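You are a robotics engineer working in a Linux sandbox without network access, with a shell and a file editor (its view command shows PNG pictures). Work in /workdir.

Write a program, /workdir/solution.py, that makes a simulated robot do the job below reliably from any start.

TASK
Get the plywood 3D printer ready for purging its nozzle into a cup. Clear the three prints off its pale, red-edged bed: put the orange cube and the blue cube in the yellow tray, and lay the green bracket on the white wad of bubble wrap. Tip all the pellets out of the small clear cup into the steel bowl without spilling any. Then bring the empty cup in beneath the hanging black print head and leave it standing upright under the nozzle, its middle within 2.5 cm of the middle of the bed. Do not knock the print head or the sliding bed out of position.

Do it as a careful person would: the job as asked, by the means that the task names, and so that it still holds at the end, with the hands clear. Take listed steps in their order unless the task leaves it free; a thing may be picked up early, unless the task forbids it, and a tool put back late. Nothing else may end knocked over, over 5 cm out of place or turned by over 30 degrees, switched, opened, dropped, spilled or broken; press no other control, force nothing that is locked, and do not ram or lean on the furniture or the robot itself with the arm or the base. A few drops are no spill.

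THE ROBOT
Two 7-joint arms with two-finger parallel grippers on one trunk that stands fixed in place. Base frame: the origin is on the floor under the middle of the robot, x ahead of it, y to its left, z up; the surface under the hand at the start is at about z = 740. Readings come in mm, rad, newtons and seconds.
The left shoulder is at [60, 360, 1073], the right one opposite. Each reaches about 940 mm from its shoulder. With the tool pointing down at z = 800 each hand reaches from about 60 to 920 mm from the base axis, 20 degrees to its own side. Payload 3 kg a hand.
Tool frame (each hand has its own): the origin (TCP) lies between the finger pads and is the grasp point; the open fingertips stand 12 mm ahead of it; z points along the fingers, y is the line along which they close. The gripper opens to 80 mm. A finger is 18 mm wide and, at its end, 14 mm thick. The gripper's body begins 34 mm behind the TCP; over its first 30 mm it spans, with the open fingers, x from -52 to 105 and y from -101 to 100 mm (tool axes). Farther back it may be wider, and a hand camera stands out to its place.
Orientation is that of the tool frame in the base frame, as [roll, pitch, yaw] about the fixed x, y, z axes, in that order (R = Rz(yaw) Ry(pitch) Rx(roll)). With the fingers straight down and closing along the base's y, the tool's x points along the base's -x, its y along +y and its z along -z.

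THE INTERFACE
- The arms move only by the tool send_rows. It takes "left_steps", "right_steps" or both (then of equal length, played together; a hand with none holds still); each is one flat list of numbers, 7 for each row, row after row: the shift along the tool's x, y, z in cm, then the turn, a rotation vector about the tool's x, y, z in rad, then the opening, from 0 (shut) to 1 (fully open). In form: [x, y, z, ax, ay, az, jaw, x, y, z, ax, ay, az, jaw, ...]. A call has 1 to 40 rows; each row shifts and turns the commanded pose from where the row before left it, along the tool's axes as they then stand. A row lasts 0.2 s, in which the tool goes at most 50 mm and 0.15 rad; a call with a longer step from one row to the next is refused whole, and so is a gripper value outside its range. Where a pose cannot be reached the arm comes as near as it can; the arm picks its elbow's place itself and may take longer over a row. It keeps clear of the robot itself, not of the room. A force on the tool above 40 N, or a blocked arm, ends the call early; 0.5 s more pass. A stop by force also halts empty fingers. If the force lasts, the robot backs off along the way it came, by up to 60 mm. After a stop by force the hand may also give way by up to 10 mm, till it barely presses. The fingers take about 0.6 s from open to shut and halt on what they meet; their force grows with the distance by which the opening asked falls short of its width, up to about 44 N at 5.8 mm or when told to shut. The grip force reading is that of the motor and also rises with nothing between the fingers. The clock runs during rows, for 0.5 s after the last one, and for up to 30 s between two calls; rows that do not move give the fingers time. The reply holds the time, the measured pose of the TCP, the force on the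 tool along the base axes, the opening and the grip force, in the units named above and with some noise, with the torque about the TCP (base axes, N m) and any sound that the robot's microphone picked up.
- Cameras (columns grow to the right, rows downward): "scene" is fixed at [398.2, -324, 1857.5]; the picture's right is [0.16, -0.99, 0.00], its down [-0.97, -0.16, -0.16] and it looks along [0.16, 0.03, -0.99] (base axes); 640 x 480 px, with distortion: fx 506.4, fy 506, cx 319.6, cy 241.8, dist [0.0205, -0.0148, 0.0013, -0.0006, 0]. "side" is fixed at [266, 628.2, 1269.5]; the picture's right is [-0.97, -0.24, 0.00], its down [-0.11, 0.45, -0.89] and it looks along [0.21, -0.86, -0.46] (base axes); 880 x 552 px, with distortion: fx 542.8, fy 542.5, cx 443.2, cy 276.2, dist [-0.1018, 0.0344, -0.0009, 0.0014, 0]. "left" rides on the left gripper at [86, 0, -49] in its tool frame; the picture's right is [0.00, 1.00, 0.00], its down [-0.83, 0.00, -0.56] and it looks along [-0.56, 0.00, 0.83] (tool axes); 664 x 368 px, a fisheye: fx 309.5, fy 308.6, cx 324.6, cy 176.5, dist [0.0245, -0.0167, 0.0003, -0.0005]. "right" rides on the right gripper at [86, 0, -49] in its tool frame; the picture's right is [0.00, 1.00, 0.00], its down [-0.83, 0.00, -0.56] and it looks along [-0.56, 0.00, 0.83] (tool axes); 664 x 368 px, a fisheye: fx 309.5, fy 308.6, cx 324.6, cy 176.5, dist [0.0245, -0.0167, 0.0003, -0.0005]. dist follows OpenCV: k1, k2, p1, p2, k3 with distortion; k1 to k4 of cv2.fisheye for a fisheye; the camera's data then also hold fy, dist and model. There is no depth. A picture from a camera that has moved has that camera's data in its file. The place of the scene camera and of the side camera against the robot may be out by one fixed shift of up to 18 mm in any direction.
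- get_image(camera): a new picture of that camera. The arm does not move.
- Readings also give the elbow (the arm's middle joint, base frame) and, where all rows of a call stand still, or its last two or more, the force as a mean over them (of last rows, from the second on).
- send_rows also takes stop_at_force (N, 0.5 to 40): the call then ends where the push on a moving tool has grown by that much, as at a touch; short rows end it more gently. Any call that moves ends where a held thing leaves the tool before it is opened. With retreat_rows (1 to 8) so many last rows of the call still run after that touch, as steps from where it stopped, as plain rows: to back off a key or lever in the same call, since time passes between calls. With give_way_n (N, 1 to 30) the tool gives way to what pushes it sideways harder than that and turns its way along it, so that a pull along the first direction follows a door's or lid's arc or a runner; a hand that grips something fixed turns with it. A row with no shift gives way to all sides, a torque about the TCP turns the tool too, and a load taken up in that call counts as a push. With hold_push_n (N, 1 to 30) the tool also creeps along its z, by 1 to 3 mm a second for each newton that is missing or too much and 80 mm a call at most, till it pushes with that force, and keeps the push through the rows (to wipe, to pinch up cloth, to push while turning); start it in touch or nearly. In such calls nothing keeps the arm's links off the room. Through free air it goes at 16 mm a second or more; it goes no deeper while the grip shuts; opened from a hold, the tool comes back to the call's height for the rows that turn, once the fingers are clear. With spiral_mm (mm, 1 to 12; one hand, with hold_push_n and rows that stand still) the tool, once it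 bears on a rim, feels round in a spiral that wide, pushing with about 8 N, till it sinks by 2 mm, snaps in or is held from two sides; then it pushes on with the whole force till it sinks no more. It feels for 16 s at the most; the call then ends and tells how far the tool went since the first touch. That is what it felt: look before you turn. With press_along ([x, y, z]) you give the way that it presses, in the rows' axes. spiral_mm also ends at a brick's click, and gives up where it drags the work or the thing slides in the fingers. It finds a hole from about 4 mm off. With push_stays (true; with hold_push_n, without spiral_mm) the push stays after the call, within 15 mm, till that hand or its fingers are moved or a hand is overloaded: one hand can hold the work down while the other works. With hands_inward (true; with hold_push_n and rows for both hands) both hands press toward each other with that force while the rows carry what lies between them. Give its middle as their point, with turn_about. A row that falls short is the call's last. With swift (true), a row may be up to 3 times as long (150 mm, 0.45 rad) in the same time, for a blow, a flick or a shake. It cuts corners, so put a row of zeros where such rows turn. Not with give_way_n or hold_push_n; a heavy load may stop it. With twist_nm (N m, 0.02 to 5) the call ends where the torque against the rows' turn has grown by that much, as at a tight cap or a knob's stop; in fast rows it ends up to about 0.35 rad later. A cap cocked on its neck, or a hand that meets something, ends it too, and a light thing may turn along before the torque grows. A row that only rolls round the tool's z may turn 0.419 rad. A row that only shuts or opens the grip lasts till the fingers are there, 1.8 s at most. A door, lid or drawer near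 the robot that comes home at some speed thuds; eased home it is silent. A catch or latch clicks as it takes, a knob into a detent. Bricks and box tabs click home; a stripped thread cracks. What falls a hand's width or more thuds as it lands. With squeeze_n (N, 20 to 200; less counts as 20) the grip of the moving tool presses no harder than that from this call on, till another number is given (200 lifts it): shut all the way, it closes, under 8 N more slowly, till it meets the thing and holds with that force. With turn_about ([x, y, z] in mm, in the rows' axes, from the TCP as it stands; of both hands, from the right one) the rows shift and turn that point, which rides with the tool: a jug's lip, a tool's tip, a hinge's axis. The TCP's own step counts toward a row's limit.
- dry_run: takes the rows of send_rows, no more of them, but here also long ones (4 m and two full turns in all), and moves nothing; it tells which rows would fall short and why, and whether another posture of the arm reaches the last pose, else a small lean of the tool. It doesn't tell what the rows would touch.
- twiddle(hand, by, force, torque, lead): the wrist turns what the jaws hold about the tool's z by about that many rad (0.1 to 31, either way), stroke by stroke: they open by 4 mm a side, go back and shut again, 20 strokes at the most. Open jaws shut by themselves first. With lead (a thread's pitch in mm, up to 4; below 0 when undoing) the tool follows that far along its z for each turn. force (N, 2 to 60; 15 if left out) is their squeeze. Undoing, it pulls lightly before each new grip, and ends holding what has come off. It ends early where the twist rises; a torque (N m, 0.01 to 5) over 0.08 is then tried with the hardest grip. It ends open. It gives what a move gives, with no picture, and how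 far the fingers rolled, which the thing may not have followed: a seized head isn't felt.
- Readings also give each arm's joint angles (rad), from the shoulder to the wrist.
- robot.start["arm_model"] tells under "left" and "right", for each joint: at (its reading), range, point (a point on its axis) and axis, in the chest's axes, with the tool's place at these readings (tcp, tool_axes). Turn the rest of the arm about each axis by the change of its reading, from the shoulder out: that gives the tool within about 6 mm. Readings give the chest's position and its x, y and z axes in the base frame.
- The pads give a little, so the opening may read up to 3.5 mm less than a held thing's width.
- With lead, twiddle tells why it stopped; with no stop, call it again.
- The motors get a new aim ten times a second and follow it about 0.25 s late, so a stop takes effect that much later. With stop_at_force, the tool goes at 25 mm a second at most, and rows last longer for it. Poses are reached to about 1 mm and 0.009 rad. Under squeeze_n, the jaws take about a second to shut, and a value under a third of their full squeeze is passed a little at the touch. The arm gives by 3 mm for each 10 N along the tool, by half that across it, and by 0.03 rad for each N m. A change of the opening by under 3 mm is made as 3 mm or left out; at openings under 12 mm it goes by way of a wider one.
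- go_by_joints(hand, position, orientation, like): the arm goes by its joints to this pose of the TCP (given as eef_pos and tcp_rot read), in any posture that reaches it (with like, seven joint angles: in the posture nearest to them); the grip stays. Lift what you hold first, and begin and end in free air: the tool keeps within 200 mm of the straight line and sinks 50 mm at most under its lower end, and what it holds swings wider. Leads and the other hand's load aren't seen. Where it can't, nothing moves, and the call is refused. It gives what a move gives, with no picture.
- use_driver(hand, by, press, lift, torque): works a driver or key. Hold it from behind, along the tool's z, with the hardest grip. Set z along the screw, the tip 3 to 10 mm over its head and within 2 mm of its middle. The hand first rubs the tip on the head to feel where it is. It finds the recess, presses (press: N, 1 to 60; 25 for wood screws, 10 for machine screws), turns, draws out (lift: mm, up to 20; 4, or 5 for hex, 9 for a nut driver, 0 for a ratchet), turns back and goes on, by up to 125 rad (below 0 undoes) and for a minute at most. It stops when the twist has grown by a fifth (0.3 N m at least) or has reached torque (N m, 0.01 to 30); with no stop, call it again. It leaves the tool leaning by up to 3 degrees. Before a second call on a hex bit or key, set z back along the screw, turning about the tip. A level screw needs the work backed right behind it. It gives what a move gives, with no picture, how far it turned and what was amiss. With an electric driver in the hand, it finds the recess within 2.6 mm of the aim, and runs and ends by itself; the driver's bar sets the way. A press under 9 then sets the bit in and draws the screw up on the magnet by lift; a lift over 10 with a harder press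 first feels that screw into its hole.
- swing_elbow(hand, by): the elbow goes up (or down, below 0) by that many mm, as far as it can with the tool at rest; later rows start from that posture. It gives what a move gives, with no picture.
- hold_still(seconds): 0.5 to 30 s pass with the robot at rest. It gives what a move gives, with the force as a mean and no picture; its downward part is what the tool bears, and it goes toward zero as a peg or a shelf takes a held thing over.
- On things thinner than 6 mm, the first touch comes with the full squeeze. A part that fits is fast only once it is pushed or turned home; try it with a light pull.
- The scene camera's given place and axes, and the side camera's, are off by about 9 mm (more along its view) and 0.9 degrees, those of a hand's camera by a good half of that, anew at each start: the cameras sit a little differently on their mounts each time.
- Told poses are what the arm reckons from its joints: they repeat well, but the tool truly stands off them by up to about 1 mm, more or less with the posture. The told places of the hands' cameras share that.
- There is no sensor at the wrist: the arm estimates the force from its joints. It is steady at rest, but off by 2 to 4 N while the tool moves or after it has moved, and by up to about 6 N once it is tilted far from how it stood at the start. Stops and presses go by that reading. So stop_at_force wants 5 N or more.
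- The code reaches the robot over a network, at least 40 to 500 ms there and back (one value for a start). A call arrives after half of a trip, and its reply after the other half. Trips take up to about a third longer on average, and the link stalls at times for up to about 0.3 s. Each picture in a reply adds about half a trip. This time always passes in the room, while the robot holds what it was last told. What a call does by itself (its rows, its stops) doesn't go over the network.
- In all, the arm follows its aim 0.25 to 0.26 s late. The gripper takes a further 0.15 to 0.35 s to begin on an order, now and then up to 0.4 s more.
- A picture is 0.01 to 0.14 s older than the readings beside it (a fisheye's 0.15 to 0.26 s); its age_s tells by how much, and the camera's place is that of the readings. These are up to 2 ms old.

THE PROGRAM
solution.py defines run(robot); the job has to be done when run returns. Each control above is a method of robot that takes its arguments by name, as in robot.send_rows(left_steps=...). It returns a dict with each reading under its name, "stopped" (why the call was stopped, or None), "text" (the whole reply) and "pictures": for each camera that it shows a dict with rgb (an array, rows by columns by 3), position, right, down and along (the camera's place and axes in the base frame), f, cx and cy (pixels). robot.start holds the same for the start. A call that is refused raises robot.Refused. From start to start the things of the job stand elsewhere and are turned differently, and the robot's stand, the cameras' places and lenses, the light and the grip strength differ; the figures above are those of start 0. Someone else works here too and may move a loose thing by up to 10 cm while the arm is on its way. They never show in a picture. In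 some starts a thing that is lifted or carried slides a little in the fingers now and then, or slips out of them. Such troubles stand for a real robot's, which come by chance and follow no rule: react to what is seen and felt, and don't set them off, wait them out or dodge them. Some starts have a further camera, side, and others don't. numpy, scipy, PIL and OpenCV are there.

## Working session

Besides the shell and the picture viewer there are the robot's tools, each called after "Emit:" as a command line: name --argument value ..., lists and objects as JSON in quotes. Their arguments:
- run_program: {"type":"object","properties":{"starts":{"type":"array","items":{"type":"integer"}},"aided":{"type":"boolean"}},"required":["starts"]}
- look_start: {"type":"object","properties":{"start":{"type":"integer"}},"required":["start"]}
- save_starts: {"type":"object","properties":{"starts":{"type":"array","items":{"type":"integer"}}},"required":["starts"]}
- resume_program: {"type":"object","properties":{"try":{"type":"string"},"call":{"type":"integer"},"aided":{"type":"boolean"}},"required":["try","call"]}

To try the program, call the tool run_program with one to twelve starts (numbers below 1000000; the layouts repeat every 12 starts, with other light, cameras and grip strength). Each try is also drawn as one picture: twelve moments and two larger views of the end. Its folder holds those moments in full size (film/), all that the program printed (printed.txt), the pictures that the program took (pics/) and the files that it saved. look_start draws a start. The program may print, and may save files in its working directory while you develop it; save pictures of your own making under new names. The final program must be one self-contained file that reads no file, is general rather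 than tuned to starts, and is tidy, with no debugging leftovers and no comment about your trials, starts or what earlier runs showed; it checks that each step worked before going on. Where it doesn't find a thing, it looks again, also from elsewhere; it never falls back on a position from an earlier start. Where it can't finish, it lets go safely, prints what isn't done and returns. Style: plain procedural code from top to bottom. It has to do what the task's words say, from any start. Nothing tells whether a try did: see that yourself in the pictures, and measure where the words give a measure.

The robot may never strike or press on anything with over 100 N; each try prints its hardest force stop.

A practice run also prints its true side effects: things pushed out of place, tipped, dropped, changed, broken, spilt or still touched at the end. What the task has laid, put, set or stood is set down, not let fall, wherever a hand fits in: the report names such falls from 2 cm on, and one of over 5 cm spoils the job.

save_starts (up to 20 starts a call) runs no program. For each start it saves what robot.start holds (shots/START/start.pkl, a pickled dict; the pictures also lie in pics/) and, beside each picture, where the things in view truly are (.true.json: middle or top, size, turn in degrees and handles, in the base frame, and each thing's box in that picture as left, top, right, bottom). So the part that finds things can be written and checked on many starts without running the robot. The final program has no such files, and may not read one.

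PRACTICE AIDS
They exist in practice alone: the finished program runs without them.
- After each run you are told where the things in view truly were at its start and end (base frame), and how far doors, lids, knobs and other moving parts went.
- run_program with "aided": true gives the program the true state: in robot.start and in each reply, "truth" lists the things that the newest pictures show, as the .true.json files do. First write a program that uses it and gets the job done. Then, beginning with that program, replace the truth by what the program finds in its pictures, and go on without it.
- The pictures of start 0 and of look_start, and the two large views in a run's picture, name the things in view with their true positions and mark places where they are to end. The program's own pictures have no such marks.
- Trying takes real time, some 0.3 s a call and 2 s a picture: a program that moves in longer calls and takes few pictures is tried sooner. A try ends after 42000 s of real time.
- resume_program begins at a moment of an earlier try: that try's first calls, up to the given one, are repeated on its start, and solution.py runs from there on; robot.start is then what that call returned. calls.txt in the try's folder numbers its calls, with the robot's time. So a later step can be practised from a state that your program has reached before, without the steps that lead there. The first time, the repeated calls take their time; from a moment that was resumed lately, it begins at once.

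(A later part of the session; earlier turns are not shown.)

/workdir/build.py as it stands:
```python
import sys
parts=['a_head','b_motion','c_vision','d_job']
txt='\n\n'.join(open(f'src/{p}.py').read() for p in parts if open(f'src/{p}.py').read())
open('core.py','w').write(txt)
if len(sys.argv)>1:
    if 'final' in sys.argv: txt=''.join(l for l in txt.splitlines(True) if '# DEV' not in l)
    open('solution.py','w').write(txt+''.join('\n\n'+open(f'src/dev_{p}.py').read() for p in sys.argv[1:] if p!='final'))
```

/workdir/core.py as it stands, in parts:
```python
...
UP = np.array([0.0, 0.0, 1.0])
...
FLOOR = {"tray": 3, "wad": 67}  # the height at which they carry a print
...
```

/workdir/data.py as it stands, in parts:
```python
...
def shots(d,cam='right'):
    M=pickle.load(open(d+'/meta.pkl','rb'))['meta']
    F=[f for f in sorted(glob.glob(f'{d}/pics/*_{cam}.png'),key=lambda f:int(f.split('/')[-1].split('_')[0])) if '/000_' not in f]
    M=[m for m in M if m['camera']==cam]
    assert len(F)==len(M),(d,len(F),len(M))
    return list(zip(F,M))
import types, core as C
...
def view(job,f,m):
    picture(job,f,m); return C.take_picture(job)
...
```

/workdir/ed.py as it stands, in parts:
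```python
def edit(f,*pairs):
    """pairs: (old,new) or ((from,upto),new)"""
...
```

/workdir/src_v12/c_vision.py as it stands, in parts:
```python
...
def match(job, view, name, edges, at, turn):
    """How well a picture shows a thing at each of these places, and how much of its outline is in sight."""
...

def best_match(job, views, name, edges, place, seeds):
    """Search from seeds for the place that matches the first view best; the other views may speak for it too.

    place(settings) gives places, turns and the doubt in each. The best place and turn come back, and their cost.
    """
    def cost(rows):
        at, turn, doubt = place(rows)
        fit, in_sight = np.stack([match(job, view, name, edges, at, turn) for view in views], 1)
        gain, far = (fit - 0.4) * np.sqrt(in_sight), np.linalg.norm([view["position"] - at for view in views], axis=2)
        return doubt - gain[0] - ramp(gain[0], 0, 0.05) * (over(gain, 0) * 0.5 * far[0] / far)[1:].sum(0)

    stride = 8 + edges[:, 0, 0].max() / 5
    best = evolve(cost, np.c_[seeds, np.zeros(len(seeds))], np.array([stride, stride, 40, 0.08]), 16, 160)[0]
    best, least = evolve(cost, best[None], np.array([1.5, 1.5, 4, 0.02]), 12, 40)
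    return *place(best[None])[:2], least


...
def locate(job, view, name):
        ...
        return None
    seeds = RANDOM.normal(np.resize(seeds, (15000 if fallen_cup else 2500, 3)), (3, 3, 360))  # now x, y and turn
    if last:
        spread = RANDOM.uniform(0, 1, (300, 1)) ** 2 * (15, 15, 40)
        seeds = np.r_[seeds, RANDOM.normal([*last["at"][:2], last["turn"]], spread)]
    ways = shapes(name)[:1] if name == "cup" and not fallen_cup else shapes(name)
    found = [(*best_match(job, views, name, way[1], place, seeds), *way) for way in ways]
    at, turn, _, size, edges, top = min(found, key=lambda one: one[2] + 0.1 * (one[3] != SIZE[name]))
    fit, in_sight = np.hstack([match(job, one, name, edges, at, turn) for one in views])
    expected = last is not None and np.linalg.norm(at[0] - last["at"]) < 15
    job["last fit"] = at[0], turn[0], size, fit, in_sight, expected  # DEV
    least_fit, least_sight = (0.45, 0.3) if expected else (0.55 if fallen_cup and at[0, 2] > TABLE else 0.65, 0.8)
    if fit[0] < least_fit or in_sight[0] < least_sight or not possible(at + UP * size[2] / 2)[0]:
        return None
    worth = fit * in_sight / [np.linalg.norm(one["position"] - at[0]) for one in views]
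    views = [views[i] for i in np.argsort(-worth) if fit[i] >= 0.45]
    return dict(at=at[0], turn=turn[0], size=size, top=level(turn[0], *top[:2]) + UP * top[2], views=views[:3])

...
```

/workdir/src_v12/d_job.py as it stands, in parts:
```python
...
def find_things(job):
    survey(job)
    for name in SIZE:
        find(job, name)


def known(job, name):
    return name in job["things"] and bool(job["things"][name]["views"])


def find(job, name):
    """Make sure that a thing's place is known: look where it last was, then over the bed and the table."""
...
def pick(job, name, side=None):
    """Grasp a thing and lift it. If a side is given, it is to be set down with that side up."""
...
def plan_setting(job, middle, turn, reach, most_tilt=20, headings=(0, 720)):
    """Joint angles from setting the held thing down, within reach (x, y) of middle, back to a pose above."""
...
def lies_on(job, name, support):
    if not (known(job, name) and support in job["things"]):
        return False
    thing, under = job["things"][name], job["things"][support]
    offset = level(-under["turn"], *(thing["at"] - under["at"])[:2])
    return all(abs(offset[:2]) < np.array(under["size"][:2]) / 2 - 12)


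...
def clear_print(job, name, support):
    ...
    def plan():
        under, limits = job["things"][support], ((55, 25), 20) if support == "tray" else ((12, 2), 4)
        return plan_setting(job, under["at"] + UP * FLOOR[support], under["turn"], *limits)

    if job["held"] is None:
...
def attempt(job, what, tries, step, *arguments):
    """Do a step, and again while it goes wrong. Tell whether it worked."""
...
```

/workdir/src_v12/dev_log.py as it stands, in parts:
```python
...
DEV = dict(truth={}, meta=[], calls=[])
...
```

View /workdir/tmp/m.png

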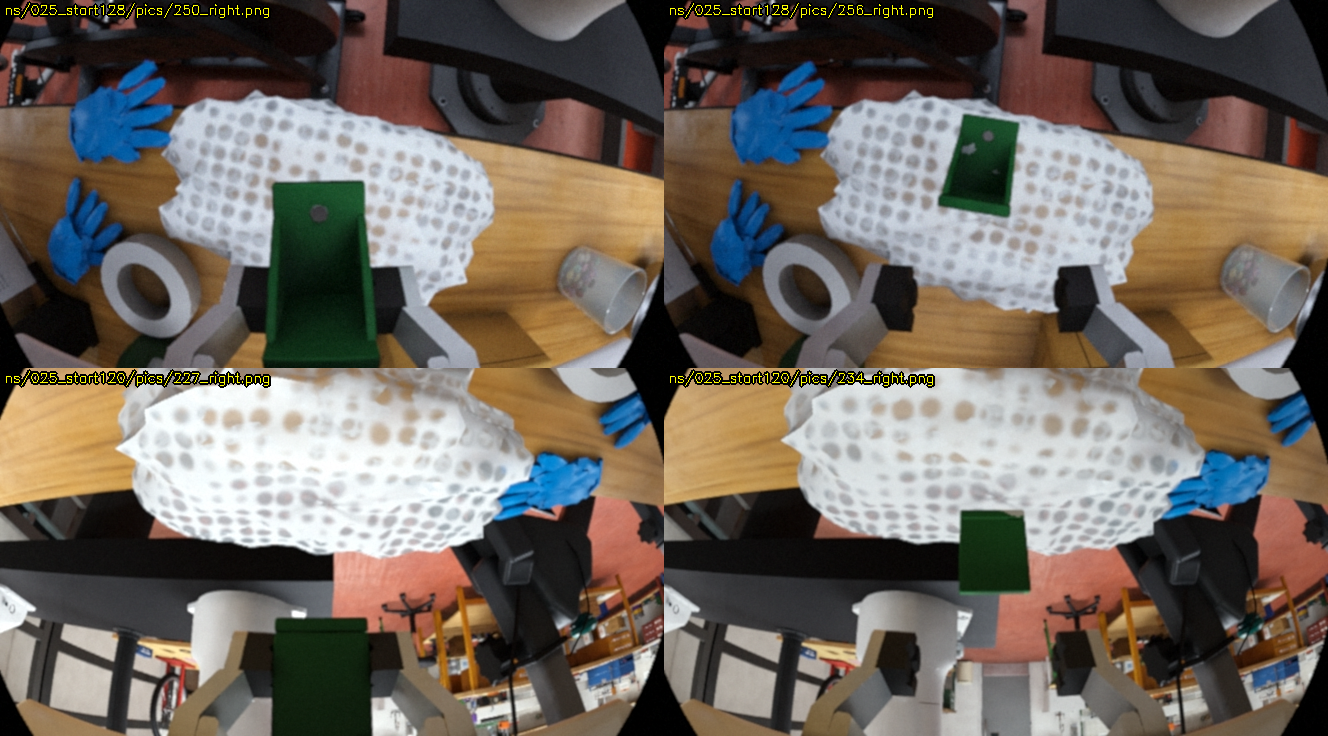

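```bash
cd /workdir && python3 - <<'E'
from ed import edit
edit('src/c_vision.py',
("""    fit, in_sight = np.hstack([match(job, one, name, edges, at, turn) for one in views])
    expected""","""    fit, in_sight = match(job, view, name, edges, at, turn)
    if fit[0] < 0.72 and len(views) > 1:  # the earlier views may be holding it to a place that it has left
        *afresh, cost = best_match(job, [view], name, edges, place, seeds)
        if -cost > evidence(fit, in_sight)[0] + 0.18:
            print('AFRESH', name, at, afresh[0], fit, in_sight, cost)  # DEV
            (at, turn), views = afresh, [view]
    fit, in_sight = np.hstack([match(job, one, name, edges, at, turn) for one in views])
    expected"""),
("""def best_match(""","""def evidence(fit, in_sight):
    \"\"\"How much such a match speaks for the thing being there; below 0 it speaks against it.\"\"\"
    return (fit - 0.4) * np.sqrt(in_sight)


def best_match("""),
("""        fit, in_sight = np.stack([match(job, view, name, edges, at, turn) for view in views], 1)
        gain, far = (fit - 0.4) * np.sqrt(in_sight), np.linalg.norm([view["position"] - at for view in views], axis=2)
""","""        gain = np.array([evidence(*match(job, view, name, edges, at, turn)) for view in views])
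        far = np.linalg.norm([view["position"] - at for view in views], axis=2)
"""))
edit('src/d_job.py',
("""        return plan_setting(job, under["at"] + UP * FLOOR[support], under["turn"], *limits)
""","""        middle = under["at"] + (4, 0, FLOOR[support])  # a little to the side away from the table's edge
        return plan_setting(job, middle, under["turn"], *limits)
"""))
edit('data.py',("    assert len(F)==len(M),(d,len(F),len(M))\n","    F=F[len(F)-len(M):]\n"))
E
python3 build.py; timeout 575 python3 v5.py 'runs/014_*' 2>&1 | grep -v " bed \[" | cut -c1-190 | tail -40
```

```text
   030 orange cube missed d183 true 0.71/0.54
   040 orange cube nearly d575 true 0.00/0.00 found 0.63/1.00 e[-82. 795. -72.] a16 30
   050 orange cube missed d162 true 0.94/1.00
   134 bracket missed d145 true 0.39/1.00 found 0.58/1.00 e[-1.  2.  3.] a-9 44.0
   143 blue cube WRONG d702 true 0.53/1.00 found 0.83/1.00 e[ 1. 14. -1.] a13 30
   143 bracket WRONG d233 true 0.85/1.00 found 0.98/1.00 e[-0. -1.  3.] a-0 40.0
   211 bracket WRONG d450 true 0.55/1.00 found 0.76/1.00 e[-0. -0.  3.] a1 40.0
   119 blue cube WRONG d566 true 0.67/0.98 found 0.88/0.96 e[-1. 10. -1.] a17 30
   126 blue cube WRONG d564 true 0.67/0.91 found 0.87/0.87 e[-1.  8. -1.] a-11 30
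   043 orange cube missed d190 true 0.56/0.48 found 0.94/0.44 e[-3. -0.  0.] a1 30
   150 bracket WRONG d199 true 0.73/0.51 found 0.81/0.41 e[1. 1. 3.] a180 44.0
   185 blue cube WRONG d434 true 0.64/0.42 found 0.92/0.37 e[-1.  9. -1.] a6 30
   202 blue cube WRONG d435 true 0.61/0.42 found 0.92/0.35 e[-1.  9. -1.] a5 30
   157 orange cube nearly d299 true 0.20/1.00 found 0.66/1.00 e[ 2. 40. -1.] a7 30
   029 blue cube missed d197 true 0.46/0.31 found 0.97/0.27 e[ 1. -2. -0.] a0 30
   007 tray WRONG d562 true 0.65/0.83 found 0.83/0.91 e[4. 7. 0.] a-1 140
   009 tray WRONG d562 true 0.65/0.83 found 0.83/0.91 e[4. 7. 0.] a-1 140
   098 tray WRONG d487 true 0.53/0.78 found 0.79/0.77 e[4. 7. 0.] a-3 140
   098 orange cube WRONG d487 true 0.35/1.00 found 0.91/1.00 e[ 4. 10. -1.] a0 30
   098 blue cube WRONG d378 true 0.52/0.93 found 0.95/0.92 e[4. 4. 0.] a17 30
   104 cup WRONG d370 true 0.45/0.44 found 0.83/0.44 e[-8.  0.  0.] a-0 64
   104 blue cube WRONG d229 true 0.47/1.00 found 0.97/1.00 e[-2.  2. -0.] a19 30
   112 blue cube WRONG d240 true 0.50/1.00 found 0.96/1.00 e[-2. -2.  0.] a19 30
   124 blue cube WRONG d228 true 0.46/1.00 found 0.89/1.00 e[-2.  1.  7.] a19 30
   132 blue cube WRONG d226 true 0.45/1.00 found 0.91/1.00 e[-2.  1.  6.] a19 30
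   140 blue cube WRONG d171 true 0.39/1.00 found 0.95/1.00 e[-3.  0. -0.] a19 30
   302 bracket WRONG d357 true 0.47/1.00 found 0.62/1.00 e[2. 1. 3.] a-2 40.0
   312 cup missed d130 true 0.31/0.80 found 0.44/0.79 e[2. 0. 0.] a-0 64
   321 orange cube WRONG d431 true 0.61/0.73 found 0.90/0.71 e[ 1.  8. -1.] a-2 30
   321 blue cube WRONG d426 true 0.52/1.00 found 0.93/1.00 e[-1. 12. -1.] a2 30
   338 orange cube WRONG d431 true 0.51/0.77 found 0.91/0.71 e[ 1.  9. -1.] a-1 30
   338 blue cube WRONG d426 true 0.47/1.00 found 0.92/1.00 e[-1. 13. -1.] a2 30
   358 bracket WRONG d446 true 0.59/1.00 found 0.65/1.00 e[2. 1. 3.] a-2 40.0
tray 126 t 0.77 fit [45.8 64.2 83.5] near 48 [64.  73.2 84.9] err [0.9 2.4 6.1] bias [-0.6 -0.4  0. ] ang [0.4 1. ]
wad 84 t 0.92 fit [54.7 69.7 83.9] near 20 [71.5 71.9 81.9] err [3.2 5.7 9.2] bias [0.6 2.7 0. ] ang [1.9 4.1]
bowl 137 t 0.43 fit [45.6 80.5 90.6] near 12 [73.5 80.5 85.2] err [2.3 2.6 5.9] bias [-0.8 -0.   0. ] ang [0.2 0.4]
cup 95 t 0.71 fit [45.5 59.6 77.8] near 26 [46.4 54.  67.4] err [1.7 2.9 3.7] bias [-0.3 -0.1  0. ] ang [0.2 0.5]
orange cube 126 t 0.21 fit [48.2 80.7 92.5] near 59 [67.3 84.6 94.8] err [1.3 2.1 3.4] bias [-0.2 -0.3 -0.2] ang [0.6 3.2]
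blue cube 153 t 0.20 fit [67.9 82.9 95.2] near 83 [67.9 87.3 96.5] err [1.7 3.4 7.2] bias [-0.5 -0.   0.5] ang [ 0.6 19.5]
bracket 129 t 1.38 fit [49.3 67.9 85.7] near 73 [49.3 67.2 79.7] err [1.5 4.1 5.9] bias [-0.   0.2  0.6] ang [  0.9 179.8]
```

```bash
cd /workdir && timeout 575 python3 v5.py 'runs/02[67]_*' 2>&1 | grep -v "bracket WRONG.* 40.0$\|bracket missed" | cut -c1-190 | tail -24
```

```text
AFRESH wad [[ 286.3 -531.6  740. ]] [[ 271.7 -544.9  740. ]] [0.5] [0.9] -0.48129981756210327
AFRESH blue cube [[356.3  82.7 743. ]] [[359.   88.1 743. ]] [0.5] [1.] -0.475746214389801
AFRESH bracket [[ 266.1 -570.1  807. ]] [[ 263.8 -572.2  807. ]] [0.7] [1.] -0.48463740944862366
026_start128 bed [-1.2 -0.9] -0.4
   332 bracket nearly d443 true 0.48/0.68 found 0.92/0.63 e[-15. -54. -61.] a-13 44.0
   361 bracket WRONG d297 true 0.26/1.00 found 0.68/1.00 e[-4.  4.  6.] a-5 44.0
   576 bracket WRONG d179 true 0.34/1.00 found 0.54/0.86 e[-9.  6.  2.] a93 44.0
   580 bracket WRONG d179 true 0.34/1.00 found 0.55/0.86 e[-9.  6.  2.] a93 44.0
   668 bracket WRONG d182 true 0.38/1.00 found 0.51/1.00 e[-6. -3.  3.] a-176 44.0
   671 bracket WRONG d182 true 0.39/1.00 found 0.51/1.00 e[-6. -3.  3.] a-176 44.0
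027_start128 bed [-0.9 -0.7] -0.3
   447 bracket WRONG d344 true 0.40/1.00 found 0.88/1.00 e[1. 3. 0.] a-180 44.0
   488 wad WRONG d208 true 0.69/0.51 found 0.76/0.51 e[ 3. -2.  0.] a-9 130
tray 11 t 0.48 fit [77.8 78.5 84.5] near 2 [90.2 90.2 90.2] err [1.2 1.2 1.2] bias [ 1.1 -0.3  0. ] ang [0.1 0.2]
wad 83 t 0.84 fit [68.2 77.1 82.7] near 74 [68.2 77.9 82.5] err [2.9 3.9 7.2] bias [1.2 1.8 0. ] ang [0.5 9. ]
bowl 16 t 0.34 fit [54.2 68.5 89. ] near 1 [84.5 84.5 84.5] err [1.6 1.6 1.6] bias [0.  1.5 0. ] ang [0. 0.]
cup 44 t 0.75 fit [46.5 61.3 68.4] near 3 [60.4 61.6 66.1] err [2.8 3.5 3.7] bias [0.5 2.1 0. ] ang [0.2 0.3]
orange cube 12 t 0.18 fit [69.6 76.6 87.1] near 2 [96.5 96.5 96.5] err [1.1 1.1 1.1] bias [-0.4 -0.2 -1. ] ang [0.4 0.5]
blue cube 10 t 0.16 fit [80.7 86.1 88.5] near 2 [80.7 81.3 83.7] err [2.3 2.9 3.1] bias [-1.8 -0.8 -1. ] ang [1.8 3. ]
bracket 64 t 0.76 fit [51.  57.2 80.2] near 57 [51.  56.8 79.8] err [ 3.8  7.  10.8] bias [1.2 1.8 2.5] ang [  1.  179.7]
```

```bash
cd /workdir && python3 - <<'E'
from ed import edit
edit('src/d_job.py',
("""        find(job, name)
        attempt(job, f"Righting the {name}", 3, stand_up, name)
    if job["held"] is None:
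        if name in job["set down"] and lies_on(job, name, support):
            return
        pick(job, name)
""","""        find(job, name)
        if name in job["set down"] and lies_on(job, name, support):
            return
        attempt(job, f"Righting the {name}", 3, stand_up, name)
    if job["held"] is None:
        pick(job, name)
"""))
E
python3 build.py; (python3 mock.py 0 5 > tmp/m0.txt 2>&1 & python3 mock.py 6 11 > tmp/m1.txt 2>&1; wait); grep -v "^  " tmp/m0.txt tmp/m1.txt -h | tr '\n' ' '; python3 build.py final; awk 'length>120' solution.py | wc -l; grep -c "DEV\|AFRESH" solution.py; cp solution.py tmp/final_v3.py; rm -rf src_v13; cp -r src src_v13; md5sum solution.py
```

```text
== 0 Done. == 1 Done. == 2 Done. == 3 Done. == 4 Done. == 5 Done. == 6 Done. == 7 Done. == 8 Done. == 9 Done. == 10 Done. == 11 Done. 0
0
6ccc67c449d523fd30c47b9385cc3eef  solution.py
```

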